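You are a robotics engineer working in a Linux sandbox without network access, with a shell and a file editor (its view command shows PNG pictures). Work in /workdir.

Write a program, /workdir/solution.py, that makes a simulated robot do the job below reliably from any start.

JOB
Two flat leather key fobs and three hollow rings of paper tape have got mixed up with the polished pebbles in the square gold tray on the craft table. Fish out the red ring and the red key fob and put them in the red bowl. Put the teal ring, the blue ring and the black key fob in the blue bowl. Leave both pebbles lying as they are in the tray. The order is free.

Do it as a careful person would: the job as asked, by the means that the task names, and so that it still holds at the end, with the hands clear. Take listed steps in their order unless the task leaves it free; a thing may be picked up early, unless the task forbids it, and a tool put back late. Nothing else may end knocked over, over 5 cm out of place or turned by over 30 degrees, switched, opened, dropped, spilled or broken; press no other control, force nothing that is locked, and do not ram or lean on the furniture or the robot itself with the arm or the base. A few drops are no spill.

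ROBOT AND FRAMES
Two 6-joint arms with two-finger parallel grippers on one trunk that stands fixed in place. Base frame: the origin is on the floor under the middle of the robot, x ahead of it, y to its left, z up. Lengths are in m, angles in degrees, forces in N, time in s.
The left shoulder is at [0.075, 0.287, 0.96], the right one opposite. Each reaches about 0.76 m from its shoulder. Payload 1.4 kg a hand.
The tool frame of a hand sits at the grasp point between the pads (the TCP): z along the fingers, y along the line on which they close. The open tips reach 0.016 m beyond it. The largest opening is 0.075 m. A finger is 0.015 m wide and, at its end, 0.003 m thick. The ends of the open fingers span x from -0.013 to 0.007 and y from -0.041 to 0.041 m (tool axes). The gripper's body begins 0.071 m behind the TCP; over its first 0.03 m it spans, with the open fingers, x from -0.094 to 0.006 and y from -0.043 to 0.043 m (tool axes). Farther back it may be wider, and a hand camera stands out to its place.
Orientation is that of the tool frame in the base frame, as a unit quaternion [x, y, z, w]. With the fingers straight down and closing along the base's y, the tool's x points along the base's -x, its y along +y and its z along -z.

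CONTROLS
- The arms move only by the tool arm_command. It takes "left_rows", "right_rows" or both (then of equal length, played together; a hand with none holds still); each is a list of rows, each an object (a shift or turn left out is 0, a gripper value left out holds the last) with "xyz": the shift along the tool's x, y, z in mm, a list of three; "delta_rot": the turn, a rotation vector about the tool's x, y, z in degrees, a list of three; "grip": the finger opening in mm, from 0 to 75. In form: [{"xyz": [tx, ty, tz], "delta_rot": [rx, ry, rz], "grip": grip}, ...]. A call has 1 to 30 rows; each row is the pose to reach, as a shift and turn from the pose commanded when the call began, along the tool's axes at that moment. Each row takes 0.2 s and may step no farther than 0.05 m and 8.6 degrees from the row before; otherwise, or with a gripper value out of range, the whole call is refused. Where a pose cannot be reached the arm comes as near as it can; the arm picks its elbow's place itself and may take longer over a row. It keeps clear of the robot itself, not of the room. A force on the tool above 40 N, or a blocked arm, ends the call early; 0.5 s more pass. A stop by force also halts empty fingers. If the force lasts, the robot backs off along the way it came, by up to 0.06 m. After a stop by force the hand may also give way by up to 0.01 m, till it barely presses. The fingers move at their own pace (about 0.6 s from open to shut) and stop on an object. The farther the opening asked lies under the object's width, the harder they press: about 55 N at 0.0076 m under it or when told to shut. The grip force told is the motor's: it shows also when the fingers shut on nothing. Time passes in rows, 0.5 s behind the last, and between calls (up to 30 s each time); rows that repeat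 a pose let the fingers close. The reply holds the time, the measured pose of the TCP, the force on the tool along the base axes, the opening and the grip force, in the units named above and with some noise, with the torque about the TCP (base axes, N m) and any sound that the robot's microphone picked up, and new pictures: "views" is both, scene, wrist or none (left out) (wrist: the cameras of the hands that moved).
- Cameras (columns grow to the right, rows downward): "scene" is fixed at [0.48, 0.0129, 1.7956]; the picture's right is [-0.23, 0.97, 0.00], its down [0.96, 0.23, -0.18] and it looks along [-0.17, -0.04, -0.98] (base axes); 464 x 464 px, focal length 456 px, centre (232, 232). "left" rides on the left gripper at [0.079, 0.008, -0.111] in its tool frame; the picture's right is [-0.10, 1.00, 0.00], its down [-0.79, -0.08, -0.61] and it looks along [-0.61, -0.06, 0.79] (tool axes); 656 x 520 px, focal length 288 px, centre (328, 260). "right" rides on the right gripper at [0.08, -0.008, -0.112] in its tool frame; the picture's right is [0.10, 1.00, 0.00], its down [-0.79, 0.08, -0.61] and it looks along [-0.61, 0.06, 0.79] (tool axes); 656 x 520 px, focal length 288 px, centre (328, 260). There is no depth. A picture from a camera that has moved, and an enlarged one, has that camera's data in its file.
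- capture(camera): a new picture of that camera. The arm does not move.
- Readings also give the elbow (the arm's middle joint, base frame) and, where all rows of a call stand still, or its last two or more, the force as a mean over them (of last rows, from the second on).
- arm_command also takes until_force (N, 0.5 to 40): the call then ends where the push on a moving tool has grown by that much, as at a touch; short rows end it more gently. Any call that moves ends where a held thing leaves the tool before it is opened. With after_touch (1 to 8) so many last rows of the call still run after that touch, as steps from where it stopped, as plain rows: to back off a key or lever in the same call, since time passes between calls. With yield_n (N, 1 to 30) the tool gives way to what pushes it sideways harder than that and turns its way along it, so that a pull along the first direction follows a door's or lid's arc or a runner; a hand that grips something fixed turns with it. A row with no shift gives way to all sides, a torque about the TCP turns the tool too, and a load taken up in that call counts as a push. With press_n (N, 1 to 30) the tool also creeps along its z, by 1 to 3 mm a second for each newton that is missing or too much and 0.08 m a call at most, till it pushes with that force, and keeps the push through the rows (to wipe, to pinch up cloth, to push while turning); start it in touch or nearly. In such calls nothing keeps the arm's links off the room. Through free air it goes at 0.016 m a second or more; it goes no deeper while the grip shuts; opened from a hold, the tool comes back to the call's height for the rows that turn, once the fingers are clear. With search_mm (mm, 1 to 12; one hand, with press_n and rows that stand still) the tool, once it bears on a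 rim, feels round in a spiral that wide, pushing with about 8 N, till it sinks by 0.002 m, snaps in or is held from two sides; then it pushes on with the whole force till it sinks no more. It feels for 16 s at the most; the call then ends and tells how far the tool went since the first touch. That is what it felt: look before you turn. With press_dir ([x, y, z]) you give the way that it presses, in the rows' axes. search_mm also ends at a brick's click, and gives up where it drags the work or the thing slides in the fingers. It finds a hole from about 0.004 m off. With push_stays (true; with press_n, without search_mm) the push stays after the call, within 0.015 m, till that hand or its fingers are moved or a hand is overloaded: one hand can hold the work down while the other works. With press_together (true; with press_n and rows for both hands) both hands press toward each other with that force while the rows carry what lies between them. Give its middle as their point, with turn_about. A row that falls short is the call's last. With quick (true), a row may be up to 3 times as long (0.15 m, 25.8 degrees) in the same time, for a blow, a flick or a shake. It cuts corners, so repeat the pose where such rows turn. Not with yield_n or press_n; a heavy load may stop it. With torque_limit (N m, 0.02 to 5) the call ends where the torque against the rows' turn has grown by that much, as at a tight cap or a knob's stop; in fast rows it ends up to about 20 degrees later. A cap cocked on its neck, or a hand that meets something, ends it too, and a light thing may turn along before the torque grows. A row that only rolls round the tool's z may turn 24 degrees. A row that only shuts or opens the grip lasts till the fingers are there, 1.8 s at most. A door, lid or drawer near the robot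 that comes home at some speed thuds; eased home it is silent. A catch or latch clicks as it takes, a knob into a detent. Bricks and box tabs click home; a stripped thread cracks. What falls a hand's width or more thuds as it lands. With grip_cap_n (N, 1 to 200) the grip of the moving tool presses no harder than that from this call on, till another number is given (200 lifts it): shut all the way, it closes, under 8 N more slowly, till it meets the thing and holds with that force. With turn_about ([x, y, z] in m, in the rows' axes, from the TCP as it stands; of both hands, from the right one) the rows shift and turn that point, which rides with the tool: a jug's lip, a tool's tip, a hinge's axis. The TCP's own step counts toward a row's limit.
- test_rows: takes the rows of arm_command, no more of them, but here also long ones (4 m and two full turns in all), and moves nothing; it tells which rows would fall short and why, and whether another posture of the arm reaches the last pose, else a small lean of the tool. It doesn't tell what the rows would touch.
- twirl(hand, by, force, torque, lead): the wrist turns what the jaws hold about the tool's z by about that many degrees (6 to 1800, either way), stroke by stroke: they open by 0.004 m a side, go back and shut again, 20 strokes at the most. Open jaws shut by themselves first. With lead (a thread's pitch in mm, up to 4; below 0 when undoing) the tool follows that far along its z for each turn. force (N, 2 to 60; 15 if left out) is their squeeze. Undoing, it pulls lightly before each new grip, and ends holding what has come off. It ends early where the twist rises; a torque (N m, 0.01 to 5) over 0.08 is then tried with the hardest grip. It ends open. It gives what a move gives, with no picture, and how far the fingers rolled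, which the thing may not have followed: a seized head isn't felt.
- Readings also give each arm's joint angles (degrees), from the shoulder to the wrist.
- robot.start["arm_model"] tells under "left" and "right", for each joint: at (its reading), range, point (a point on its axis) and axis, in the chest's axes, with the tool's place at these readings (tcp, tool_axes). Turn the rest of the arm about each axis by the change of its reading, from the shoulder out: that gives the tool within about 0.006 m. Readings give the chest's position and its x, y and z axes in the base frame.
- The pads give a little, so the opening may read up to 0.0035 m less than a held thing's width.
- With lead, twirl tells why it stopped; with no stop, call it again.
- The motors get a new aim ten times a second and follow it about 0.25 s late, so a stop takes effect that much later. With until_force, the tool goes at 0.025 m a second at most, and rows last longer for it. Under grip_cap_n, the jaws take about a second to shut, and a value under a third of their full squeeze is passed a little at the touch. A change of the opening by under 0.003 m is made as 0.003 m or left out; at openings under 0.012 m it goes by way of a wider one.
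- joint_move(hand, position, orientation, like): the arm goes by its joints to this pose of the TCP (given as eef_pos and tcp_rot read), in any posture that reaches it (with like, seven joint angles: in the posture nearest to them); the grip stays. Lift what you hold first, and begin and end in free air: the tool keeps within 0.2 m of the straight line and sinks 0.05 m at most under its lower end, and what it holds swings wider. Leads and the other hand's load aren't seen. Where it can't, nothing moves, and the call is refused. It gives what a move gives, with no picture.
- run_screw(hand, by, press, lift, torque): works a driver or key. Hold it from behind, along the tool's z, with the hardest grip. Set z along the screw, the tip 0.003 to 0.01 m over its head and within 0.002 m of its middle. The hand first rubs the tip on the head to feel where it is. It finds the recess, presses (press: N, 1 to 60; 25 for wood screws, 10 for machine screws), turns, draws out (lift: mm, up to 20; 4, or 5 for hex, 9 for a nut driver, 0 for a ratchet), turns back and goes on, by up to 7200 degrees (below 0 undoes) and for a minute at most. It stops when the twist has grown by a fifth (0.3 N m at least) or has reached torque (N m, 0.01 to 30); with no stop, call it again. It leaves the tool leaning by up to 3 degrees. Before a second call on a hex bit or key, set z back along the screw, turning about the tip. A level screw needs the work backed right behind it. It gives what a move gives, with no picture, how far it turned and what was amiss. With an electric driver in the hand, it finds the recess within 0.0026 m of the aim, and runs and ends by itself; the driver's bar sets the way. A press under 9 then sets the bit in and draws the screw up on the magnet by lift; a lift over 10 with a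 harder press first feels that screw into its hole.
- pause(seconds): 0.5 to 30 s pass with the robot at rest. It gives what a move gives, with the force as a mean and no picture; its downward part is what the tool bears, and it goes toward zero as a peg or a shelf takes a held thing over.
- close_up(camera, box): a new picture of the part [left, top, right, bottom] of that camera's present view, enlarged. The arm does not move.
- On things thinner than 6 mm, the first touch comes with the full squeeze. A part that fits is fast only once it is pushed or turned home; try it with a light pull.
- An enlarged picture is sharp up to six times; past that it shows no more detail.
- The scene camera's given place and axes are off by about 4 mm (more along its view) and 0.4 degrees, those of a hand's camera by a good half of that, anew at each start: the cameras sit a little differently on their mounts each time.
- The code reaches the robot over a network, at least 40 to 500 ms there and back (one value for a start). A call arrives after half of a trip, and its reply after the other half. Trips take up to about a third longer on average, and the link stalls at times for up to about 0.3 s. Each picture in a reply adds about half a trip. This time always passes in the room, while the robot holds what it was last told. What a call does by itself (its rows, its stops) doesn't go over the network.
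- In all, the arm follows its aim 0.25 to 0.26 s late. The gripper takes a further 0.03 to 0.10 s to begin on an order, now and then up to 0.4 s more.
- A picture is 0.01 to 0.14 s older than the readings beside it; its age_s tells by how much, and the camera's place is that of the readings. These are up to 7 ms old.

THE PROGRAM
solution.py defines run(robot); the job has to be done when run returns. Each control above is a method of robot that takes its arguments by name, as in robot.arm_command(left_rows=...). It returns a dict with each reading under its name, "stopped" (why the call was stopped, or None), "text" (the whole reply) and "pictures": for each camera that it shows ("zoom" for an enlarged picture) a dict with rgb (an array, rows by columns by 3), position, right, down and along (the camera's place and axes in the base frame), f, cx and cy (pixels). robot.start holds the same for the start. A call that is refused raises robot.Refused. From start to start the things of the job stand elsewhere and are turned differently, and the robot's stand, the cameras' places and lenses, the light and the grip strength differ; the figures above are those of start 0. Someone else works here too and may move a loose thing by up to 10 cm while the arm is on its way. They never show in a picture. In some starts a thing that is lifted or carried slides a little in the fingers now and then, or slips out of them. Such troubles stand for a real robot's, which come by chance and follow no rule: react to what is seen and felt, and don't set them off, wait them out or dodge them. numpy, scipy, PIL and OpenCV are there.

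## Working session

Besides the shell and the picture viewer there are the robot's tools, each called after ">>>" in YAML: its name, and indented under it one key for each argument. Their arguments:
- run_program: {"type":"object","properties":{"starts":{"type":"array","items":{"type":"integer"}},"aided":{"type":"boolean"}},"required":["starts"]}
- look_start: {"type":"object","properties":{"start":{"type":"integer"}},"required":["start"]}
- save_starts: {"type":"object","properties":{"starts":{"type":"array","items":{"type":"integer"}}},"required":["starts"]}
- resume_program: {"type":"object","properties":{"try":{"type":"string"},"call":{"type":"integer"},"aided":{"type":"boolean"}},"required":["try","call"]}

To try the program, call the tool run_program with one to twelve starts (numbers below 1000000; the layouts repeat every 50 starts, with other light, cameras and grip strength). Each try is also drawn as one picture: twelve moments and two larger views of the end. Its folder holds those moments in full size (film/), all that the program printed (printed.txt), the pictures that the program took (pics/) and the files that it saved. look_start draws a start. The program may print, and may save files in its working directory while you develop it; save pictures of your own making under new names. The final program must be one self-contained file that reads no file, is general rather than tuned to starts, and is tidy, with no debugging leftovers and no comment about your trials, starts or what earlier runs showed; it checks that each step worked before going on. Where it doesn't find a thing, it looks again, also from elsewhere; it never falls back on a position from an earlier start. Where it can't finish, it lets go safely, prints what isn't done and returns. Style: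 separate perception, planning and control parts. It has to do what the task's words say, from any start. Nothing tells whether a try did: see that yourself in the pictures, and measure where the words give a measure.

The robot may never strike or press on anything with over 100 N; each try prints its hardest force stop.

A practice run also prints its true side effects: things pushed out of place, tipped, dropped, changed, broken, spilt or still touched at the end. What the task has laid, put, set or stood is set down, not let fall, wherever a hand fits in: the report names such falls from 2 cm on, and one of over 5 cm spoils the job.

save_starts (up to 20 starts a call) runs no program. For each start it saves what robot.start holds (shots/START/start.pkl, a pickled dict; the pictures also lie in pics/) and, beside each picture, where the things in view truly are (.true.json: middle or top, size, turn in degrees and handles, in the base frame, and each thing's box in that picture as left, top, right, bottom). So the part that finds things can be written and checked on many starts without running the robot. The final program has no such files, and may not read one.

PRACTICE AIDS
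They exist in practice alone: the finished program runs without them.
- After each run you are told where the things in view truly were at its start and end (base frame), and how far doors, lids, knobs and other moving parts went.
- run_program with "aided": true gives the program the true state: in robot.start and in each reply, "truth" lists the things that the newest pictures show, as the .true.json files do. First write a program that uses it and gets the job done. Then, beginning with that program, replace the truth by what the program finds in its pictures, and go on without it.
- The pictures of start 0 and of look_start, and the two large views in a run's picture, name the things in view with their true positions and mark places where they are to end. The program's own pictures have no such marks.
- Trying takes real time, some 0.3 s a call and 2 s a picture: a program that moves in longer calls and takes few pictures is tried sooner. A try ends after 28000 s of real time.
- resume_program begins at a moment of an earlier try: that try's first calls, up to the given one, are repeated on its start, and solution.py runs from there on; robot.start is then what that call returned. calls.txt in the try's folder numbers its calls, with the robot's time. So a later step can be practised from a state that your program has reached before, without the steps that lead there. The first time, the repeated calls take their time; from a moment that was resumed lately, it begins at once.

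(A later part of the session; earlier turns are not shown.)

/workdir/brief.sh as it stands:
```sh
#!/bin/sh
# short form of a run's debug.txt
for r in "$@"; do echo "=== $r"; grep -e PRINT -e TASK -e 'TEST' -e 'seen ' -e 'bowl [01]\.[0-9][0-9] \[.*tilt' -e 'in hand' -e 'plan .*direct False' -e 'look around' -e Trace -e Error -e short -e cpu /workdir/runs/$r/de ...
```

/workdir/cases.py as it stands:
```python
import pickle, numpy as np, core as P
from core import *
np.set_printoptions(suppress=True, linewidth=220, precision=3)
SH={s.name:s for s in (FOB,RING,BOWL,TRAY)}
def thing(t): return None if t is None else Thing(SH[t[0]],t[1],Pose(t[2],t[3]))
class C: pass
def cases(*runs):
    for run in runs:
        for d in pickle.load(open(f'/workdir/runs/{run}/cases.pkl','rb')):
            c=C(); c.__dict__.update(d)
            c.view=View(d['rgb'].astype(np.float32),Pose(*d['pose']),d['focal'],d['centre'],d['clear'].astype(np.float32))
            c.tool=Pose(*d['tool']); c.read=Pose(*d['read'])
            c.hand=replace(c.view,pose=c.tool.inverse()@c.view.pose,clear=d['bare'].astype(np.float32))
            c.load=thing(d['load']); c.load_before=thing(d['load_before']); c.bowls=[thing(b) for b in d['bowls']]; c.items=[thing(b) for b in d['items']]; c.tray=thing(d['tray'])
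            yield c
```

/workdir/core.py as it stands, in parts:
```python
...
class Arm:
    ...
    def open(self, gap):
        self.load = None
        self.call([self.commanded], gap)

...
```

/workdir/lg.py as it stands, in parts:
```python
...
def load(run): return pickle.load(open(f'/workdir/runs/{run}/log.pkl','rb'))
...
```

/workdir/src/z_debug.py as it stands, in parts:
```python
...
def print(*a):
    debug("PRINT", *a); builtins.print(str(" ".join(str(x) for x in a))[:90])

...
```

>>> run_program:
  starts: [100,101,102,103,104,105,106,107,108,109,110,111]

```text
start 100: the program ran to its end; ended at 273 s after 184 calls; force stops 0; side effects: none; picture: runs/025_start100/film.png
truly, at the start (base frame, m): paper tape roll middle [0.475, -0.05, 0.812], turned 90.0 degrees; cat bowl middle [0.359, -0.287, 0.82], turned -4.0 degrees; paper tape roll middle [0.475, 0.055, 0.812], turned 90.0 degrees; cat bowl middle [0.494, 0.244, 0.82], turned 0.0 degrees; paper tape roll middle [0.36, 0.0, 0.812], turned 90.0 degrees; leather key fob middle [0.405, 0.065, 0.806], turned -180.0 degrees; leather key fob middle [0.405, -0.065, 0.806], turned -180.0 degrees; gold tray middle [0.425, 0.0, 0.822], turned 90.0 degrees; polished pebble middle [0.44, 0.002, 0.813], turned 180.0 degrees; polished pebble middle [0.515, 0.003, 0.813], turned 90.0 degrees; felt flower middle [0.61, -0.19, 0.804], turned 90.0 degrees; resin pendant mould middle [0.62, 0.06, 0.808], turned 90.0 degrees; resin pendant mould middle [0.62, -0.01, 0.808], turned 90.0 degrees; wooden star plaque middle [0.636, -0.11, 0.804], turned 90.0 degrees
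truly, at the end (base frame, m): paper tape roll middle [0.36, -0.285, 0.816], turned 70.0 degrees; cat bowl middle [0.359, -0.285, 0.82], turned -4.0 degrees; paper tape roll middle [0.519, 0.241, 0.816], turned 110.0 degrees; cat bowl middle [0.494, 0.244, 0.82], turned 0.0 degrees; paper tape roll middle [0.468, 0.245, 0.816], turned 141.0 degrees; leather key fob middle [0.494, 0.245, 0.807], turned -100.0 degrees; leather key fob middle [0.358, -0.286, 0.807], turned 100.0 degrees; leftover yarn ball middle [0.61, -0.53, 0.825], turned 90.0 degrees; thread spool middle [0.63, 0.53, 0.826], turned 90.0 degrees; thread spool middle [0.63, 0.58, 0.826], turned 90.0 degrees; steel bobbin middle [0.61, 0.63, 0.806], turned 90.0 degrees
Setback: the red key fob is not where it was
Done: all five things were set down and seen in their bowls.

start 101: the program ran to its end; ended at 242 s after 169 calls; force stops 0; side effects: none; picture: runs/025_start101/film.png
truly, at the start (base frame, m): paper tape roll middle [0.475, -0.1, 0.812], turned 90.0 degrees; cat bowl middle [0.475, -0.336, 0.82], turned 3.0 degrees; paper tape roll middle [0.475, 0.005, 0.812], turned 90.0 degrees; cat bowl middle [0.38, 0.295, 0.82], turned -25.0 degrees; paper tape roll middle [0.36, -0.05, 0.812], turned 90.0 degrees; leather key fob middle [0.405, 0.015, 0.806], turned -180.0 degrees; leather key fob middle [0.405, -0.115, 0.806], turned -180.0 degrees; gold tray middle [0.425, -0.05, 0.822], turned 90.0 degrees; polished pebble middle [0.44, -0.048, 0.813], turned 180.0 degrees; polished pebble middle [0.515, -0.047, 0.813], turned 90.0 degrees; badge blank middle [0.63, 0.33, 0.802], turned 90.0 degrees; badge blank middle [0.63, 0.27, 0.802], turned 90.0 degrees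; felt flower middle [0.61, -0.24, 0.804], turned 90.0 degrees; badge blank middle [0.63, 0.39, 0.802], turned 90.0 degrees; resin pendant mould middle [0.62, -0.06, 0.808], turned 90.0 degrees; wooden star plaque middle [0.636, -0.16, 0.804], turned 90.0 degrees
truly, at the end (base frame, m): paper tape roll middle [0.475, -0.335, 0.816], turned 60.0 degrees; cat bowl middle [0.475, -0.336, 0.82], turned 3.0 degrees; paper tape roll middle [0.406, 0.296, 0.816], turned 130.0 degrees; cat bowl middle [0.38, 0.295, 0.82], turned -25.0 degrees; paper tape roll middle [0.355, 0.296, 0.816], turned 140.0 degrees; leather key fob middle [0.378, 0.295, 0.807], turned -89.0 degrees; leather key fob middle [0.474, -0.336, 0.807], turned 90.0 degrees; leftover yarn ball middle [0.61, -0.58, 0.825], turned 90.0 degrees; steel bobbin middle [0.61, 0.58, 0.806], turned 90.0 degrees; thread spool middle [0.63, 0.48, 0.826], turned 90.0 degrees; thread spool middle [0.63, 0.53, 0.826], turned 90.0 degrees; steel bobbin middle [0.61, 0.62, 0.806], turned 90.0 degrees
Done: all five things were set down and seen in their bowls.

start 102: the program ran to its end; ended at 283 s after 189 calls; force stops 0; side effects: none; picture: runs/025_start102/film.png
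truly, at the start (base frame, m): paper tape roll middle [0.575, -0.1, 0.812], turned 90.0 degrees; cat bowl middle [0.509, -0.362, 0.82], turned -1.0 degrees; paper tape roll middle [0.575, 0.005, 0.812], turned 90.0 degrees; cat bowl middle [0.504, 0.242, 0.82], turned 174.0 degrees; paper tape roll middle [0.46, -0.05, 0.812], turned 90.0 degrees; leather key fob middle [0.505, 0.015, 0.806], turned -180.0 degrees; leather key fob middle [0.505, -0.115, 0.806], turned -180.0 degrees; gold tray middle [0.525, -0.05, 0.822], turned 90.0 degrees; polished pebble middle [0.54, -0.048, 0.813], turned 180.0 degrees; polished pebble middle [0.615, -0.047, 0.813], turned 90.0 degrees
truly, at the end (base frame, m): paper tape roll middle [0.51, -0.362, 0.816], turned 59.0 degrees; cat bowl middle [0.509, -0.362, 0.82], turned 0.0 degrees; paper tape roll middle [0.528, 0.24, 0.816], turned 100.0 degrees; cat bowl middle [0.504, 0.242, 0.82], turned 174.0 degrees; paper tape roll middle [0.479, 0.242, 0.816], turned 130.0 degrees; leather key fob middle [0.503, 0.242, 0.807], turned -99.0 degrees; leather key fob middle [0.507, -0.362, 0.807], turned 80.0 degrees
Setback: the red key fob is not where it was
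Done: all five things were set down and seen in their bowls.

start 103: the program ran to its end; ended at 384 s after 246 calls; force stops 0; side effects: none; picture: runs/025_start103/film.png
truly, at the start (base frame, m): paper tape roll middle [0.525, -0.05, 0.812], turned 90.0 degrees; cat bowl middle [0.43, -0.231, 0.82], turned 22.0 degrees; paper tape roll middle [0.525, 0.055, 0.812], turned 90.0 degrees; cat bowl middle [0.436, 0.325, 0.82], turned 124.0 degrees; paper tape roll middle [0.41, 0.0, 0.812], turned 90.0 degrees; leather key fob middle [0.455, 0.065, 0.806], turned -180.0 degrees; leather key fob middle [0.455, -0.065, 0.806], turned -180.0 degrees; gold tray middle [0.475, 0.0, 0.822], turned 90.0 degrees; polished pebble middle [0.49, 0.002, 0.813], turned 180.0 degrees; polished pebble middle [0.565, 0.003, 0.813], turned 90.0 degrees; resin pendant mould middle [0.67, 0.06, 0.808], turned 90.0 degrees
truly, at the end (base frame, m): paper tape roll middle [0.43, -0.229, 0.816], turned 77.0 degrees; cat bowl middle [0.43, -0.229, 0.82], turned 22.0 degrees; paper tape roll middle [0.463, 0.327, 0.816], turned 119.0 degrees; cat bowl middle [0.436, 0.325, 0.82], turned 124.0 degrees; paper tape roll middle [0.411, 0.321, 0.816], turned 136.0 degrees; leather key fob middle [0.434, 0.326, 0.807], turned -80.0 degrees; leather key fob middle [0.431, -0.23, 0.807], turned 99.0 degrees
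Setback: stopped in row 7 (right hand): the held thing left the tool; the commanded pose i
Setback: stopped in row 7 (right hand): the held thing left the tool; the commanded pose i
Setback: stopped in row 3 (left hand): the held thing left the tool; the commanded pose is
Done: all five things were set down and seen in their bowls.

start 104: the program ran to its end; ended at 261 s after 174 calls; force stops 0; side effects: none; picture: runs/025_start104/film.png
truly, at the start (base frame, m): paper tape roll middle [0.575, -0.1, 0.812], turned 90.0 degrees; cat bowl middle [0.477, -0.311, 0.82], turned 11.0 degrees; paper tape roll middle [0.575, 0.005, 0.812], turned 90.0 degrees; cat bowl middle [0.459, 0.263, 0.82], turned 12.0 degrees; paper tape roll middle [0.46, -0.05, 0.812], turned 90.0 degrees; leather key fob middle [0.505, 0.015, 0.806], turned -180.0 degrees; leather key fob middle [0.505, -0.115, 0.806], turned -180.0 degrees; gold tray middle [0.525, -0.05, 0.822], turned 90.0 degrees; polished pebble middle [0.54, -0.048, 0.813], turned 180.0 degrees; polished pebble middle [0.615, -0.047, 0.813], turned 90.0 degrees
truly, at the end (base frame, m): paper tape roll middle [0.476, -0.311, 0.816], turned 66.0 degrees; cat bowl middle [0.477, -0.311, 0.82], turned 11.0 degrees; paper tape roll middle [0.484, 0.262, 0.816], turned 101.0 degrees; cat bowl middle [0.459, 0.263, 0.82], turned 12.0 degrees; paper tape roll middle [0.433, 0.265, 0.816], turned 131.0 degrees; leather key fob middle [0.458, 0.264, 0.807], turned -101.0 degrees; leather key fob middle [0.476, -0.311, 0.807], turned 89.0 degrees
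Done: all five things were set down and seen in their bowls.

start 105: the program ran to its end; ended at 331 s after 223 calls; force stops 0; side effects: none; picture: runs/025_start105/film.png
truly, at the start (base frame, m): paper tape roll middle [0.475, -0.05, 0.812], turned 90.0 degrees; cat bowl middle [0.498, -0.22, 0.82], turned -91.0 degrees; paper tape roll middle [0.475, 0.055, 0.812], turned 90.0 degrees; cat bowl middle [0.435, 0.328, 0.82], turned -17.0 degrees; paper tape roll middle [0.36, 0.0, 0.812], turned 90.0 degrees; leather key fob middle [0.405, 0.065, 0.806], turned -180.0 degrees; leather key fob middle [0.405, -0.065, 0.806], turned -180.0 degrees; gold tray middle [0.425, 0.0, 0.822], turned 90.0 degrees; polished pebble middle [0.44, 0.002, 0.813], turned 180.0 degrees; polished pebble middle [0.515, 0.003, 0.813], turned 90.0 degrees; felt flower middle [0.61, -0.19, 0.804], turned 90.0 degrees; resin pendant mould middle [0.62, 0.06, 0.808], turned 90.0 degrees; resin pendant mould middle [0.62, -0.01, 0.808], turned 90.0 degrees
truly, at the end (base frame, m): paper tape roll middle [0.5, -0.22, 0.816], turned 87.0 degrees; cat bowl middle [0.498, -0.22, 0.82], turned -91.0 degrees; paper tape roll middle [0.462, 0.33, 0.816], turned 157.0 degrees; cat bowl middle [0.435, 0.328, 0.82], turned -17.0 degrees; paper tape roll middle [0.409, 0.326, 0.816], turned 136.0 degrees; leather key fob middle [0.433, 0.328, 0.807], turned -91.0 degrees; leather key fob middle [0.499, -0.222, 0.807], turned 101.0 degrees; leftover yarn ball middle [0.61, -0.53, 0.825], turned 90.0 degrees; thread spool middle [0.63, 0.53, 0.826], turned 90.0 degrees; thread spool middle [0.63, 0.58, 0.826], turned 90.0 degrees; steel bobbin middle [0.61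, 0.63, 0.806], turned 90.0 degrees; badge blank middle [0.63, 0.44, 0.802], turned 90.0 degrees
Setback: stopped in row 3 (right hand): the held thing left the tool; the commanded pose i
Setback: the teal ring is not where it was
Done: all five things were set down and seen in their bowls.

start 106: the program ran to its end; ended at 259 s after 177 calls; force stops 0; side effects: none; picture: runs/025_start106/film.png
truly, at the start (base frame, m): paper tape roll middle [0.575, -0.1, 0.812], turned 90.0 degrees; cat bowl middle [0.524, -0.27, 0.82], turned -167.0 degrees; paper tape roll middle [0.575, 0.005, 0.812], turned 90.0 degrees; cat bowl middle [0.475, 0.183, 0.82], turned 105.0 degrees; paper tape roll middle [0.46, -0.05, 0.812], turned 90.0 degrees; leather key fob middle [0.505, 0.015, 0.806], turned -180.0 degrees; leather key fob middle [0.505, -0.115, 0.806], turned -180.0 degrees; gold tray middle [0.525, -0.05, 0.822], turned 90.0 degrees; polished pebble middle [0.54, -0.048, 0.813], turned 180.0 degrees; polished pebble middle [0.615, -0.047, 0.813], turned 90.0 degrees
truly, at the end (base frame, m): paper tape roll middle [0.522, -0.272, 0.816], turned 77.0 degrees; cat bowl middle [0.524, -0.27, 0.82], turned -167.0 degrees; paper tape roll middle [0.499, 0.178, 0.816], turned 101.0 degrees; cat bowl middle [0.475, 0.183, 0.82], turned 105.0 degrees; paper tape roll middle [0.451, 0.19, 0.816], turned 111.0 degrees; leather key fob middle [0.474, 0.184, 0.807], turned -110.0 degrees; leather key fob middle [0.524, -0.271, 0.807], turned 91.0 degrees
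Done: all five things were set down and seen in their bowls.

start 107: the program ran to its end; ended at 742 s after 457 calls; force stops 0; side effects: none; picture: runs/025_start107/film.png
truly, at the start (base frame, m): paper tape roll middle [0.575, -0.1, 0.812], turned 90.0 degrees; cat bowl middle [0.463, -0.327, 0.82], turned 79.0 degrees; paper tape roll middle [0.575, 0.005, 0.812], turned 90.0 degrees; cat bowl middle [0.594, 0.171, 0.82], turned -106.0 degrees; paper tape roll middle [0.46, -0.05, 0.812], turned 90.0 degrees; leather key fob middle [0.505, 0.015, 0.806], turned -180.0 degrees; leather key fob middle [0.505, -0.115, 0.806], turned -180.0 degrees; gold tray middle [0.525, -0.05, 0.822], turned 90.0 degrees; polished pebble middle [0.54, -0.048, 0.813], turned 180.0 degrees; polished pebble middle [0.615, -0.047, 0.813], turned 90.0 degrees
truly, at the end (base frame, m): paper tape roll middle [0.463, -0.328, 0.816], turned 57.0 degrees; cat bowl middle [0.463, -0.327, 0.82], turned 79.0 degrees; paper tape roll middle [0.612, 0.189, 0.816], turned 142.0 degrees; cat bowl middle [0.594, 0.171, 0.82], turned -105.0 degrees; paper tape roll middle [0.435, 0.025, 0.812], turned 54.0 degrees; leather key fob middle [0.591, 0.172, 0.807], turned 171.0 degrees; leather key fob middle [0.46, -0.326, 0.807], turned 79.0 degrees
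Setback: stopped in row 7 (right hand): the held thing left the tool; the commanded pose i
Not done: the blue ring was not seen in the blue bowl.

start 108: the program ran to its end; ended at 257 s after 169 calls; force stops 0; side effects: none; picture: runs/025_start108/film.png
truly, at the start (base frame, m): paper tape roll middle [0.525, -0.05, 0.812], turned 90.0 degrees; cat bowl middle [0.469, -0.309, 0.82], turned 52.0 degrees; paper tape roll middle [0.525, 0.055, 0.812], turned 90.0 degrees; cat bowl middle [0.466, 0.301, 0.82], turned 31.0 degrees; paper tape roll middle [0.41, 0.0, 0.812], turned 90.0 degrees; leather key fob middle [0.455, 0.065, 0.806], turned -180.0 degrees; leather key fob middle [0.455, -0.065, 0.806], turned -180.0 degrees; gold tray middle [0.475, 0.0, 0.822], turned 90.0 degrees; polished pebble middle [0.49, 0.002, 0.813], turned 180.0 degrees; polished pebble middle [0.565, 0.003, 0.813], turned 90.0 degrees
truly, at the end (base frame, m): paper tape roll middle [0.468, -0.308, 0.816], turned 61.0 degrees; cat bowl middle [0.469, -0.308, 0.82], turned 52.0 degrees; paper tape roll middle [0.493, 0.299, 0.816], turned 111.0 degrees; cat bowl middle [0.466, 0.301, 0.82], turned 31.0 degrees; paper tape roll middle [0.443, 0.299, 0.816], turned 119.0 degrees; leather key fob middle [0.463, 0.301, 0.807], turned -80.0 degrees; leather key fob middle [0.468, -0.308, 0.807], turned 92.0 degrees
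Done: all five things were set down and seen in their bowls.

start 109: the program ran to its end; ended at 350 s after 229 calls; force stops 0; side effects: none; picture: runs/025_start109/film.png
truly, at the start (base frame, m): paper tape roll middle [0.475, -0.05, 0.812], turned 90.0 degrees; cat bowl middle [0.433, -0.295, 0.82], turned 135.0 degrees; paper tape roll middle [0.475, 0.055, 0.812], turned 90.0 degrees; cat bowl middle [0.464, 0.279, 0.82], turned 130.0 degrees; paper tape roll middle [0.36, 0.0, 0.812], turned 90.0 degrees; leather key fob middle [0.405, 0.065, 0.806], turned -180.0 degrees; leather key fob middle [0.405, -0.065, 0.806], turned -180.0 degrees; badge blank middle [0.63, 0.32, 0.802], turned 90.0 degrees; leather key fob middle [0.63, -0.28, 0.802], turned 90.0 degrees; felt flower middle [0.61, -0.19, 0.804], turned 90.0 degrees; badge blank middle [0.63, 0.38, 0.802], turned 90.0 degrees; wooden heart plaque middle [0.645, 0.22, 0.804], turned 90.0 degrees; badge blank middle [0.63, 0.44, 0.802], turned 90.0 degrees; polished pebble middle [0.44, 0.002, 0.813], turned 180.0 degrees; gold tray middle [0.425, 0.0, 0.822], turned 90.0 degrees; leftover yarn ball middle [0.61, -0.53, 0.825], turned 90.0 degrees
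truly, at the end (base frame, m): paper tape roll middle [0.433, -0.296, 0.816], turned 49.0 degrees; cat bowl middle [0.433, -0.295, 0.82], turned 136.0 degrees; paper tape roll middle [0.49, 0.278, 0.816], turned 117.0 degrees; cat bowl middle [0.464, 0.279, 0.82], turned 131.0 degrees; paper tape roll middle [0.438, 0.283, 0.816], turned 143.0 degrees; leather key fob middle [0.462, 0.28, 0.807], turned -90.0 degrees; leather key fob middle [0.432, -0.293, 0.807], turned 90.0 degrees; leftover yarn ball middle [0.61, -0.53, 0.825], turned 90.0 degrees; thread spool middle [0.63, 0.53, 0.826], turned 90.0 degrees; thread spool middle [0.63, 0.58, 0.826], turned 90.0 degrees; steel bobbin middle [0.61, 0.63, 0.806], turned 90.0 degrees; badge blank middle [0.63, 0.44, 0.802], turned 90.0 degrees
Setback: stopped in row 9 (right hand): the held thing left the tool; the commanded pose i
Setback: stopped in row 7 (left hand): the held thing left the tool; the commanded pose is
Done: all five things were set down and seen in their bowls.

start 110: the program ran to its end; ended at 331 s after 210 calls; force stops 0; side effects: none; picture: runs/025_start110/film.png
truly, at the start (base frame, m): paper tape roll middle [0.525, -0.05, 0.812], turned 90.0 degrees; cat bowl middle [0.491, -0.227, 0.82], turned 15.0 degrees; paper tape roll middle [0.525, 0.055, 0.812], turned 90.0 degrees; cat bowl middle [0.529, 0.297, 0.82], turned -116.0 degrees; paper tape roll middle [0.41, 0.0, 0.812], turned 90.0 degrees; leather key fob middle [0.455, 0.065, 0.806], turned -180.0 degrees; leather key fob middle [0.455, -0.065, 0.806], turned -180.0 degrees; leather key fob middle [0.68, -0.28, 0.802], turned 90.0 degrees; felt flower middle [0.66, -0.19, 0.804], turned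 90.0 degrees; gold tray middle [0.475, 0.0, 0.822], turned 90.0 degrees; polished pebble middle [0.49, 0.002, 0.813], turned 180.0 degrees; leftover yarn ball middle [0.66, -0.53, 0.825], turned 90.0 degrees; polished pebble middle [0.565, 0.003, 0.813], turned 90.0 degrees; wooden star plaque middle [0.686, -0.11, 0.804], turned 90.0 degrees; resin pendant mould middle [0.67, -0.01, 0.808], turned 90.0 degrees; settled paint bottle middle [0.78, -0.49, 0.847], turned 90.0 degrees
truly, at the end (base frame, m): paper tape roll middle [0.49, -0.229, 0.816], turned 71.0 degrees; cat bowl middle [0.492, -0.227, 0.82], turned 15.0 degrees; paper tape roll middle [0.556, 0.296, 0.816], turned 116.0 degrees; cat bowl middle [0.529, 0.297, 0.82], turned -116.0 degrees; paper tape roll middle [0.505, 0.296, 0.816], turned 101.0 degrees; leather key fob middle [0.528, 0.298, 0.807], turned -90.0 degrees; leather key fob middle [0.496, -0.225, 0.807], turned 11.0 degrees
Setback: stopped in row 9 (right hand): the held thing left the tool; the commanded pose i
Setback: the blue ring is not where it was
Done: all five things were set down and seen in their bowls.

start 111: the program ran to its end; ended at 265 s after 183 calls; force stops 0; side effects: none; picture: runs/025_start111/film.png
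truly, at the start (base frame, m): paper tape roll middle [0.575, -0.1, 0.812], turned 90.0 degrees; cat bowl middle [0.464, -0.302, 0.82], turned 103.0 degrees; paper tape roll middle [0.575, 0.005, 0.812], turned 90.0 degrees; cat bowl middle [0.439, 0.257, 0.82], turned -155.0 degrees; paper tape roll middle [0.46, -0.05, 0.812], turned 90.0 degrees; leather key fob middle [0.505, 0.015, 0.806], turned -180.0 degrees; leather key fob middle [0.505, -0.115, 0.806], turned -180.0 degrees; gold tray middle [0.525, -0.05, 0.822], turned 90.0 degrees; polished pebble middle [0.54, -0.048, 0.813], turned -180.0 degrees; polished pebble middle [0.615, -0.047, 0.813], turned 90.0 degrees
truly, at the end (base frame, m): paper tape roll middle [0.465, -0.302, 0.816], turned 68.0 degrees; cat bowl middle [0.464, -0.302, 0.82], turned 103.0 degrees; paper tape roll middle [0.464, 0.257, 0.816], turned 105.0 degrees; cat bowl middle [0.439, 0.257, 0.82], turned -155.0 degrees; paper tape roll middle [0.413, 0.259, 0.816], turned 132.0 degrees; leather key fob middle [0.438, 0.259, 0.807], turned -99.0 degrees; leather key fob middle [0.463, -0.302, 0.807], turned 90.0 degrees
Done: all five things were set down and seen in their bowls.
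```

```bash
cd /workdir && ./brief.sh 025_start107; grep -n -e TASK -e plan -e 'release' -e 'blue bowl' -e PRINT runs/025_start107/debug.txt | cut -c1-200
```

```text
=== 025_start107

TASK red key fob 1 | s1.00 s1.00 h0.88 b0.96 h1.00 b0.85
TASK red ring 1 | s0.99 s1.00 <    short: stopped in row 7 (right hand): the held thing left the tool; the commanded pose is now the measured> <PRINT Setback: stopped in row 7 (right hand): the held thing left the tool; the commanded pose is now the meas>
TASK red ring 2 | s0.99 s0.99 h0.44 b0.96 h0.94 b0.98
TASK black key fob 1 | s1.00 s1.00 h1.00 b1.00 h0.92 b1.00
TASK teal ring 1 | s1.01 s1.03 h0.48 b0.98 h1.00 b0.94
TASK blue ring 1 | <    plan right direct False lean 15 closing [-0.5   0.87] width 0.044 gap 0.062 cost 0.0 of 12.3> s0.98 <    plan right direct False lean 15 closing [-0.5   0.87] width 0.044 gap 0.062 cost 0.0 of 12.3> s0.98
TASK blue ring 2 | <    plan left direct False lean 12 closing [0.5  0.87] width 0.044 gap 0.062 cost 0.4 of 12.6> s0.95 <    plan left direct False lean 12 closing [0.5  0.87] width 0.044 gap 0.062 cost 0.3 of 12.6> s0.92
TASK blue ring 3 | <    plan left direct False lean 15 closing [0.17 0.98] width 0.044 gap 0.062 cost 0.8 of 13.1> s0.98 <    plan left direct False lean 15 closing [0.17 0.98] width 0.044 gap 0.062 cost 0.8 of 13.1> s0.98
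TASK blue ring 4 | <    plan left direct False lean 12 closing [0.5  0.87] width 0.044 gap 0.062 cost 0.5 of 12.8> s0.95 <    plan left direct False lean 12 closing [0.5  0.87] width 0.044 gap 0.062 cost 0.5 of 12.7> s0.92
TASK blue ring 5 | <    plan left direct False lean 9 closing [0.34 0.94] width 0.044 gap 0.062 cost 0.7 of 13.0> s0.96 <    plan left direct False lean 9 closing [0.34 0.94] width 0.044 gap 0.062 cost 0.7 of 13.0> s0.96
TASK blue ring 6 | <    plan left direct False lean 12 closing [0.34 0.94] width 0.044 gap 0.062 cost 0.7 of 13.0> s0.94 <    plan left direct False lean 12 closing [0.34 0.94] width 0.044 gap 0.062 cost 0.7 of 13.0> s0.96
TASK blue ring 7 | <    plan left direct False lean 9 closing [0.34 0.94] width 0.044 gap 0.062 cost 0.7 of 13.0> s0.95 <    plan left direct False lean 9 closing [0.34 0.94] width 0.044 gap 0.062 cost 0.8 of 13.1> s0.95
TASK blue ring 8 | <    plan left direct False lean 15 closing [0.34 0.94] width 0.044 gap 0.062 cost 0.4 of 12.7> s0.94 <    plan left direct False lean 15 closing [0.34 0.94] width 0.044 gap 0.062 cost 0.4 of 12.7> s0.97
TASK blue ring 9 | <    plan left direct False lean 15 closing [0.34 0.94] width 0.044 gap 0.062 cost 0.5 of 12.8> s0.94 <    plan left direct False lean 15 closing [0.34 0.94] width 0.044 gap 0.062 cost 0.5 of 12.8> s0.96 <PRINT Not done: the blue ring was not seen in the blue bowl.> <cpu 167.715009046>
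9:  blue bowl 1.00 [0.5996 0.1649 0.8405] first 1.00
16:TASK red key fob 1
17:    plan right direct True lean 6 closing [-1. -0.] width 0.040 gap 0.058 cost 0.7 of 0.7
22:    plan right direct True lean 6 closing [-1.   -0.01] width 0.040 gap 0.058 cost 0.7 of 0.7
41:    release cost 0.0 lean 6 closing [0.17 0.98] seat [  0.    0.  -35.5]
66:    released at [ 0.4659 -0.3326  0.8085] bottom 0.8047 gap 0.0395
77:  blue bowl 1.00 [0.5996 0.165  0.8405] first 1.00
84:TASK red ring 1
85:    plan right direct True lean 21 closing [-0.34  0.94] width 0.044 gap 0.062 cost 0.7 of 0.8
90:    plan right direct True lean 24 closing [-0.34  0.94] width 0.044 gap 0.062 cost 1.1 of 1.1
109:    release cost 0.7 lean 24 closing [0.17 0.98] seat [  0.   0. -32.]
112:PRINT Setback: stopped in row 7 (right hand): the held thing left the tool; the commanded pose is now the measured one
120:  blue bowl 1.00 [0.5996 0.1649 0.8405] first 1.00
127:TASK red ring 2
128:    plan right direct True lean 21 closing [-0.34  0.94] width 0.044 gap 0.062 cost 0.6 of 0.7
133:    plan right direct True lean 21 closing [-0.34  0.94] width 0.044 gap 0.062 cost 0.8 of 0.9
153:    release cost 0.7 lean 21 closing [0.17 0.98] seat [  0.   0. -32.]
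175:    released at [ 0.4693 -0.3331  0.8166] bottom 0.8083 gap 0.0405
185:  blue bowl 1.00 [0.5996 0.1649 0.8405] first 1.00
192:TASK black key fob 1
193:    plan left direct True lean 24 closing [-0.  1.] width 0.060 gap 0.075 cost 5.0 of 5.8
198:    plan left direct True lean 27 closing [0. 1.] width 0.060 gap 0.075 cost 5.5 of 6.5
218:    release cost 0.5 lean 28 closing [0.17 0.98] seat [  0.    0.  -35.5]
240:    released at [0.5986 0.1662 0.8057] bottom 0.8036 gap 0.0595
251:  blue bowl 1.00 [0.5996 0.165  0.8405] first 1.00
258:TASK teal ring 1
259:    plan left direct True lean 36 closing [0.34 0.94] width 0.044 gap 0.062 cost 2.5 of 4.2
264:    plan left direct True lean 36 closing [0.34 0.94] width 0.044 gap 0.062 cost 2.8 of 4.5
281:    release cost 2.7 lean 36 closing [-0.5   0.87] seat [ 17.8  16.8 -32. ]
304:    released at [0.6178 0.1819 0.8173] bottom 0.8079 gap 0.0405
314:  blue bowl 1.00 [0.5996 0.1649 0.8405] first 1.00
321:TASK blue ring 1
322:    plan right direct False lean 15 closing [-0.5   0.87] width 0.044 gap 0.062 cost 0.0 of 12.3
327:    plan right direct False lean 15 closing [-0.5   0.87] width 0.044 gap 0.062 cost 0.0 of 12.3
361:    released at [0.4409 0.0189 0.8127] bottom 0.8045 gap 0.042
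371:  blue bowl 1.00 [0.5996 0.1649 0.8405] first 1.00
378:TASK blue ring 2
379:    plan left direct False lean 12 closing [0.5  0.87] width 0.044 gap 0.062 cost 0.4 of 12.6
384:    plan left direct False lean 12 closing [0.5  0.87] width 0.044 gap 0.062 cost 0.3 of 12.6
413:    released at [0.4404 0.0192 0.8114] bottom 0.8033 gap 0.0423
424:  blue bowl 1.00 [0.5996 0.1649 0.8405] first 1.00
431:TASK blue ring 3
432:    plan left direct False lean 15 closing [0.17 0.98] width 0.044 gap 0.062 cost 0.8 of 13.1
437:    plan left direct False lean 15 closing [0.17 0.98] width 0.044 gap 0.062 cost 0.8 of 13.1
469:    released at [0.4416 0.0184 0.812 ] bottom 0.8038 gap 0.042
480:  blue bowl 1.00 [0.5996 0.1649 0.8405] first 1.00
487:TASK blue ring 4
488:    plan left direct False lean 12 closing [0.5  0.87] width 0.044 gap 0.062 cost 0.5 of 12.8
493:    plan left direct False lean 12 closing [0.5  0.87] width 0.044 gap 0.062 cost 0.5 of 12.7
528:    released at [0.4419 0.0183 0.812 ] bottom 0.8040 gap 0.0405
539:  blue bowl 1.00 [0.5996 0.1649 0.8405] first 1.00
546:TASK blue ring 5
547:    plan left direct False lean 9 closing [0.34 0.94] width 0.044 gap 0.062 cost 0.7 of 13.0
552:    plan left direct False lean 9 closing [0.34 0.94] width 0.044 gap 0.062 cost 0.7 of 13.0
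586:    released at [0.4406 0.0199 0.8132] bottom 0.8051 gap 0.0405
596:  blue bowl 1.00 [0.5996 0.1649 0.8405] first 1.00
603:TASK blue ring 6
604:    plan left direct False lean 12 closing [0.34 0.94] width 0.044 gap 0.062 cost 0.7 of 13.0
609:    plan left direct False lean 12 closing [0.34 0.94] width 0.044 gap 0.062 cost 0.7 of 13.0
637:    released at [0.4414 0.018  0.8119] bottom 0.8038 gap 0.0423
648:  blue bowl 1.00 [0.5996 0.1649 0.8405] first 1.00
655:TASK blue ring 7
656:    plan left direct False lean 9 closing [0.34 0.94] width 0.044 gap 0.062 cost 0.7 of 13.0
661:    plan left direct False lean 9 closing [0.34 0.94] width 0.044 gap 0.062 cost 0.8 of 13.1
694:    released at [0.443  0.0184 0.8119] bottom 0.8038 gap 0.0432
704:  blue bowl 1.00 [0.5996 0.1649 0.8405] first 1.00
711:TASK blue ring 8
712:    plan left direct False lean 15 closing [0.34 0.94] width 0.044 gap 0.062 cost 0.4 of 12.7
717:    plan left direct False lean 15 closing [0.34 0.94] width 0.044 gap 0.062 cost 0.4 of 12.7
745:    released at [0.4425 0.0194 0.8119] bottom 0.8038 gap 0.0435
756:  blue bowl 1.00 [0.5996 0.1649 0.8405] first 1.00
763:TASK blue ring 9
764:    plan left direct False lean 15 closing [0.34 0.94] width 0.044 gap 0.062 cost 0.5 of 12.8
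769:    plan left direct False lean 15 closing [0.34 0.94] width 0.044 gap 0.062 cost 0.5 of 12.8
796:    released at [0.4412 0.0199 0.8119] bottom 0.8038 gap 0.0418
807:  blue bowl 1.00 [0.5996 0.1649 0.8405] first 1.00
814:PRINT Not done: the blue ring was not seen in the blue bowl.
```

View /workdir/runs/025_start107/film.png

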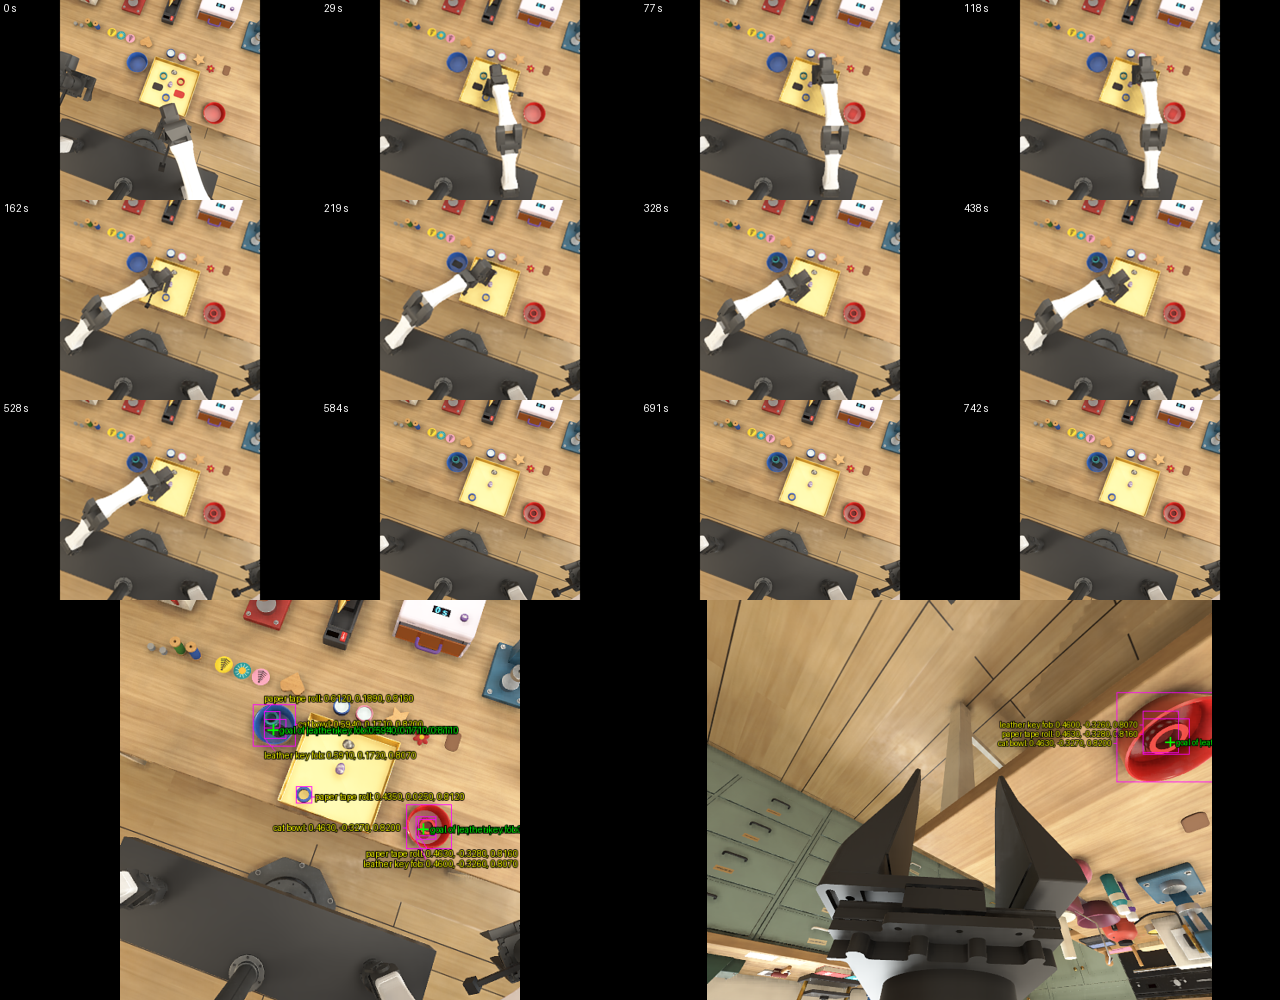

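```bash
cd /workdir && cat lg.py; cat t16.py; cat t39.py; sed -n 305,322p runs/025_start107/debug.txt; ls t*.py | head -50; grep -l plan_release t*.py *.py | sort -u
```

```text
import pickle, sys, numpy as np
from PIL import Image
def load(run): return pickle.load(open(f'/workdir/runs/{run}/log.pkl','rb'))
def sheet(items, out, cols=3, scale=1.0):
    ims=[]
    for run,k in items:
        L=load(run); r=L[k][2]
        for cam,p in r['pictures'].items():
            im=Image.fromarray(np.asarray(p['rgb']).astype(np.uint8))
            if scale!=1: im=im.resize((int(im.width*scale),int(im.height*scale)),Image.LANCZOS)
            ims.append(im)
    w=max(i.width for i in ims); h=max(i.height for i in ims)
    rows=(len(ims)+cols-1)//cols
    S=Image.new('RGB',(w*min(cols,len(ims)),h*rows))
    for i,im in enumerate(ims): S.paste(im,((i%cols)*w,(i//cols)*h))
    S.save(out); print(S.size)
if __name__=='__main__':
    run=sys.argv[1]; sheet([(run,int(k)) for k in sys.argv[3:]], sys.argv[2])
# re-run logged surveys: t16.py out.png run:k,k
from cases import *; from viz import *; import svy, sys, time
ims=[]
W=[(FOB,'red'),(RING,'red'),(FOB,'black'),(RING,'teal'),(RING,'blue')]
for spec in sys.argv[2:]:
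    run,ks=spec.split(':')[:2]; ks=[int(k) for k in ks.split(',')]; cov=spec.split(':')[2].split(',') if spec.count(':')>1 else []
    for sv in svy.surveys(run):
        if sv[0] not in ks: continue
        print('==',run,sv[0]); t=time.process_time(); sc=Surveyor(svy.Cam(sv)).survey(W,cov,Scene()); print('cpu',round(time.process_time()-t,1))
        for n,it in sc.items.items():
            if it.tilt>DEG or sc.bowl_of(it) or it.bottom>0.82:
                v=sc.views[n]; m=v.project(it.pose.p); h=0.05*v.scale(it.pose.p)
                ims.append(overlay(P,v,[it],box=(m[0]-h,m[1]-h,m[0]+h,m[1]+h)).resize((320,320)))
if ims: tile(ims,sys.argv[1],5)
# open-loop replay of logged runs with the present code: qualities, till the calls differ
import sys, re, numpy as np, core as P
from lg import load
from replay import Fake, Done
np.set_printoptions(suppress=True,linewidth=200)
for run in sys.argv[1:]:
    lines=[]; P.debug=lambda *a:lines.append(' '.join(map(str,a)))
    F=Fake(load(run))
    try: P.Job(F).run()
    except (Done,KeyError): pass
    old=open(f'/workdir/runs/{run}/debug.txt').read().splitlines()
    pick=lambda L:[l for l in L if re.match(r'    seen |  \w+ ring |    release cost',l)]
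    a,b=pick(old),pick(lines); print(run,'calls',F.k,'of',len(F.L),'lines',len(b),'of',len(a))
    for x,y in zip(a,b):
        if x!=y: print('   ',x.strip()[:75].ljust(75),'->',y.strip()[:75])
      rise 58.3 lag -6.2
      rise -0.2 lag 6.2
      rise -0.2 lag 6.2
      [log 167 ['scene'] ]
      [log 168 ['zoom'] ]
  gold tray 1.00 [ 0.531  -0.0562  0.845 ] first 1.00
      [log 169 ['zoom'] ]
  red bowl 0.98 [ 0.4687 -0.3327  0.8405] first 1.00
      [log 170 ['zoom'] ]
  blue bowl 1.00 [0.5996 0.1649 0.8405] first 1.00
  red ring 0.98 [ 0.4694 -0.3346  0.813 ] tilt 0
  teal ring 0.94 [0.6182 0.1835 0.8159] tilt 8
  blue ring 0.95 [ 0.466  -0.0558  0.812 ] tilt 0
  red key fob 0.93 [ 0.4656 -0.3323  0.8068] tilt 0
  black key fob 0.88 [0.5973 0.1659 0.8068] tilt 0
  pebbles [array([ 0.621, -0.055]), array([ 0.545, -0.054])]
TASK blue ring 1
    plan right direct False lean 15 closing [-0.5   0.87] width 0.044 gap 0.062 cost 0.0 of 12.3
t1.py
t10.py
t11.py
t12.py
t13.py
t14.py
t15.py
t16.py
t17.py
t18.py
t19.py
t2.py
t20.py
t21.py
t22.py
t23.py
t24.py
t25.py
t26.py
t27.py
t28.py
t3.py
t30.py
t31.py
t32.py
t33.py
t33b.py
t34.py
t35.py
t36.py
t37.py
t38.py
t39.py
t4.py
t5.py
t6.py
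t7.py
t8.py
t9.py
trace.py
core.py
solution.py
```

```bash
cd /workdir && cat cases.py svy.py replay.py | head -120; for f in t2[0-9].py t3*.py; do echo "$f: $(head -1 $f | cut -c1-150)"; done
```

```text
import pickle, numpy as np, core as P
from core import *
np.set_printoptions(suppress=True, linewidth=220, precision=3)
SH={s.name:s for s in (FOB,RING,BOWL,TRAY)}
def thing(t): return None if t is None else Thing(SH[t[0]],t[1],Pose(t[2],t[3]))
class C: pass
def cases(*runs):
    for run in runs:
        for d in pickle.load(open(f'/workdir/runs/{run}/cases.pkl','rb')):
            c=C(); c.__dict__.update(d)
            c.view=View(d['rgb'].astype(np.float32),Pose(*d['pose']),d['focal'],d['centre'],d['clear'].astype(np.float32))
            c.tool=Pose(*d['tool']); c.read=Pose(*d['read'])
            c.hand=replace(c.view,pose=c.tool.inverse()@c.view.pose,clear=d['bare'].astype(np.float32))
            c.load=thing(d['load']); c.load_before=thing(d['load_before']); c.bowls=[thing(b) for b in d['bowls']]; c.items=[thing(b) for b in d['items']]; c.tray=thing(d['tray'])
            yield c
# replays a logged run with the code that made it, and collects the hand-camera cases and the surveys
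import sys, pickle, importlib.util, numpy as np
from lg import load
def surveys(run):
    """[(index, overview picture, [zoom pictures with boxes])]"""
    L=load(run); out=[]
    for k,(n,kw,r) in enumerate(L):
        if n=='capture': out.append((k,r,[],L[0][2]))
        elif n=='close_up': out[-1][2].append((kw['box'],r))
    return out
class Cam:
    """serves a logged survey: a logged close-up if one is near enough, else a blown-up overview"""
    def __init__(s,sv): s.sv=sv; s.start=sv[3]
    def capture(s,camera): return s.sv[1]
    def close_up(s,camera,box):
        for b,r in s.sv[2]:
            if np.abs(np.array(b)-box).max()<=4: return r
        import cv2
        p=dict(s.sv[1]['pictures']['scene']); l,t,r,b=box; z=464/max(r-l,b-t)
        p['rgb']=cv2.resize(np.asarray(p['rgb'])[t:b,l:r],None,fx=z,fy=z,interpolation=cv2.INTER_CUBIC); p['f']*=z; p['cx']=(p['cx']-l)*z; p['cy']=(p['cy']-t)*z
        return {'pictures':{'zoom':p}}
# replays a logged run with the code that made it, and collects the hand-camera cases
import sys, pickle, importlib.util, numpy as np
from lg import load
def module(path):
    spec=importlib.util.spec_from_file_location('m',path); m=importlib.util.module_from_spec(spec); sys.modules['m']=m; spec.loader.exec_module(m); return m
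class Done(BaseException): pass
class Fake:
    Refused=KeyError
    def __init__(s,L): s.L=L; s.start=L[0][2]; s.k=0
    def __getattr__(s,name):
        def call(**kw):
            s.k+=1
            if s.k>=len(s.L) or s.L[s.k][0]!=name: raise Done()
            return s.L[s.k][2]
        return call
def plain(t): return None if t is None else (t.shape.name,t.colour,t.pose.p,t.pose.R)
def collect(run):
    import os; os.makedirs('/tmp/replay',exist_ok=True); os.chdir('/tmp/replay')
    P=module(f'/workdir/runs/{run}/solution.py'); L=load(run); F=Fake(L); cases=[]
    look=P.Arm.look; init=P.Job.__init__; jobs=[]
    def keep(s,r): jobs.append(s); init(s,r)
    P.Job.__init__=keep
    def hook(arm):
        before=arm.load
        v=look(arm)
        sc=jobs[0].scene
        cases.append(dict(run=run,k=F.k,side=arm.side,gap=arm.gap,read=(arm.read.p,arm.read.R),tool=(arm.pose.p,arm.pose.R),pose=(v.pose.p,v.pose.R),focal=v.focal,centre=v.centre,
            clear=v.clear.astype(np.uint8),rgb=v.rgb.astype(np.uint8),bare=arm.camera_view().clear.astype(np.uint8),load_before=plain(before),load=plain(arm.load),bowls=[plain(b) for b in sc.bowls.values()],items=[plain(b) for b in sc.items.values()],tray=plain(sc.tray),first=not arm.sightings,pebbles=sc.pebbles))
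        return v
    P.Arm.look=hook
    try: P.run(F)
    except Done: print('diverged at',F.k,'of',len(L))
    pickle.dump(cases,open(f'/workdir/runs/{run}/cases.pkl','wb')); print(run,len(cases))
if __name__=='__main__':
    collect(sys.argv[1])
t20.py: # planner coverage for things lying anywhere in the tray
t21.py: from cases import *; import svy, cProfile, pstats
t22.py: # colour margins and detection in start pictures
t23.py: from cases import *; import os, json
t24.py: # tray and bowls in start pictures: stage qualities
t25.py: from cases import *; import svy, sys, json, os
t26.py: # bowls in start pictures
t27.py: from cases import *; import svy, sys, glob, os
t28.py: # all logged surveys again: compare with what was found then
t3.py: import pickle,json,time
t30.py: from cases import *
t31.py: from cases import *
t32.py: import glob, numpy as np
t33.py: # size-based height of every surveyed item: t33.py run...
t33b.py: from cases import *; import svy, sys, pickle
t34.py: from cases import *; import sys
t35.py: from cases import *; from viz import *; import svy, sys, time
t36.py: # collects close-ups with tilted rings: (run, k, colour, view, middle, radius, level)
t37.py: # tilted search on the collected close-ups
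t38.py: from cases import *; from viz import *; import sys, time
t39.py: # open-loop replay of logged runs with the present code: qualities, till the calls differ
```

```bash
cd /workdir && cat t20.py; python3 - <<'EOF'
import glob,json,re
# all bowl places known
import os
rows=[]
for d in sorted(glob.glob('/workdir/shots/*')):
    f=glob.glob(d+'/**/*scene*.true.json',recursive=True)
    if not f: continue
    T=json.load(open(f[0]))
    print(d, str(T)[:300]); break
EOF
ls shots | wc -l; ls runs/025_start107
```

```text
# planner coverage for things lying anywhere in the tray
from cases import *; import svy, sys, time
from lg import load
P.debug=lambda *a:None
run=sys.argv[1]; N=int(sys.argv[2]); rng=np.random.default_rng(1)
sv=svy.surveys(run)[0]; cam=svy.Cam(sv); job=Job(cam); job.survey(job.tasks); base=job.scene; print('tray',base.tray.pose.p)
for task in job.tasks:
    bad=[];costs=[];t=time.process_time(); kinds=0; det=0
    home=base.items[task.name]
    earlier=[k.name for k in job.tasks[:job.tasks.index(task)]]
    while len(costs)+len(bad)<N:
        sc=Scene(base.tray,dict(base.bowls),{n:i for n,i in base.items.items() if n not in earlier},pebbles=base.pebbles); job.scene=sc
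        d=rng.uniform(-.1,.1,2)
        if np.linalg.norm(d)>0.1: continue
        it=home.at(Pose(home.pose.p+np.r_[d,0],turn(rng.uniform(0,6.3)*UP)))
        if Obstacles(sc,it,sc.tray).distance(it.corners).min()<-0.001 or Obstacles(sc,it,sc.tray).distance(it.pose.p[None]).min()<0.012: continue
        sc.items[it.name]=it
        arms=sorted(job.arms,key=lambda a:apart(a.kinematics.shoulder,sc.bowls[task.bowl].pose.p))
        try:
            pl=job.plan(task,it,arms); costs.append(pl.cost); kinds+=pl.grasp.width<0.02; det+=not pl.direct
        except Setback: bad.append((*(it.pose.p-sc.tray.pose.p)[:2].round(3),round(np.degrees(np.arctan2(it.pose.R[1,0],it.pose.R[0,0]))%180)))
    print(task.name,'none',len(bad),'wall',kinds,'detour',det,'cost',np.quantile(costs,[.5,.9,1]).round(1),'cpu',round((time.process_time()-t)/N,1),[tuple(float(x) for x in b) for b in bad],flush=True)
/workdir/shots/0 {'time_s': 0.0, 'things': [{'name': 'paper tape roll', 'centre': [0.475, -0.05, 0.812], 'size': [0.044, 0.044, 0.016], 'yaw': 90.0, 'tilt': 0, 'foot_top_z': [0.804, 0.82], 'box': [192, 292, 213, 313]}, {'name': 'cat bowl', 'centre': [0.359, -0.287, 0.82], 'size': [0.12, 0.117, 0.041], 'yaw': -4.0, '
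80
calls.txt
debug.txt
film
film.png
log.pkl
pics
printed.txt
solution.py
```

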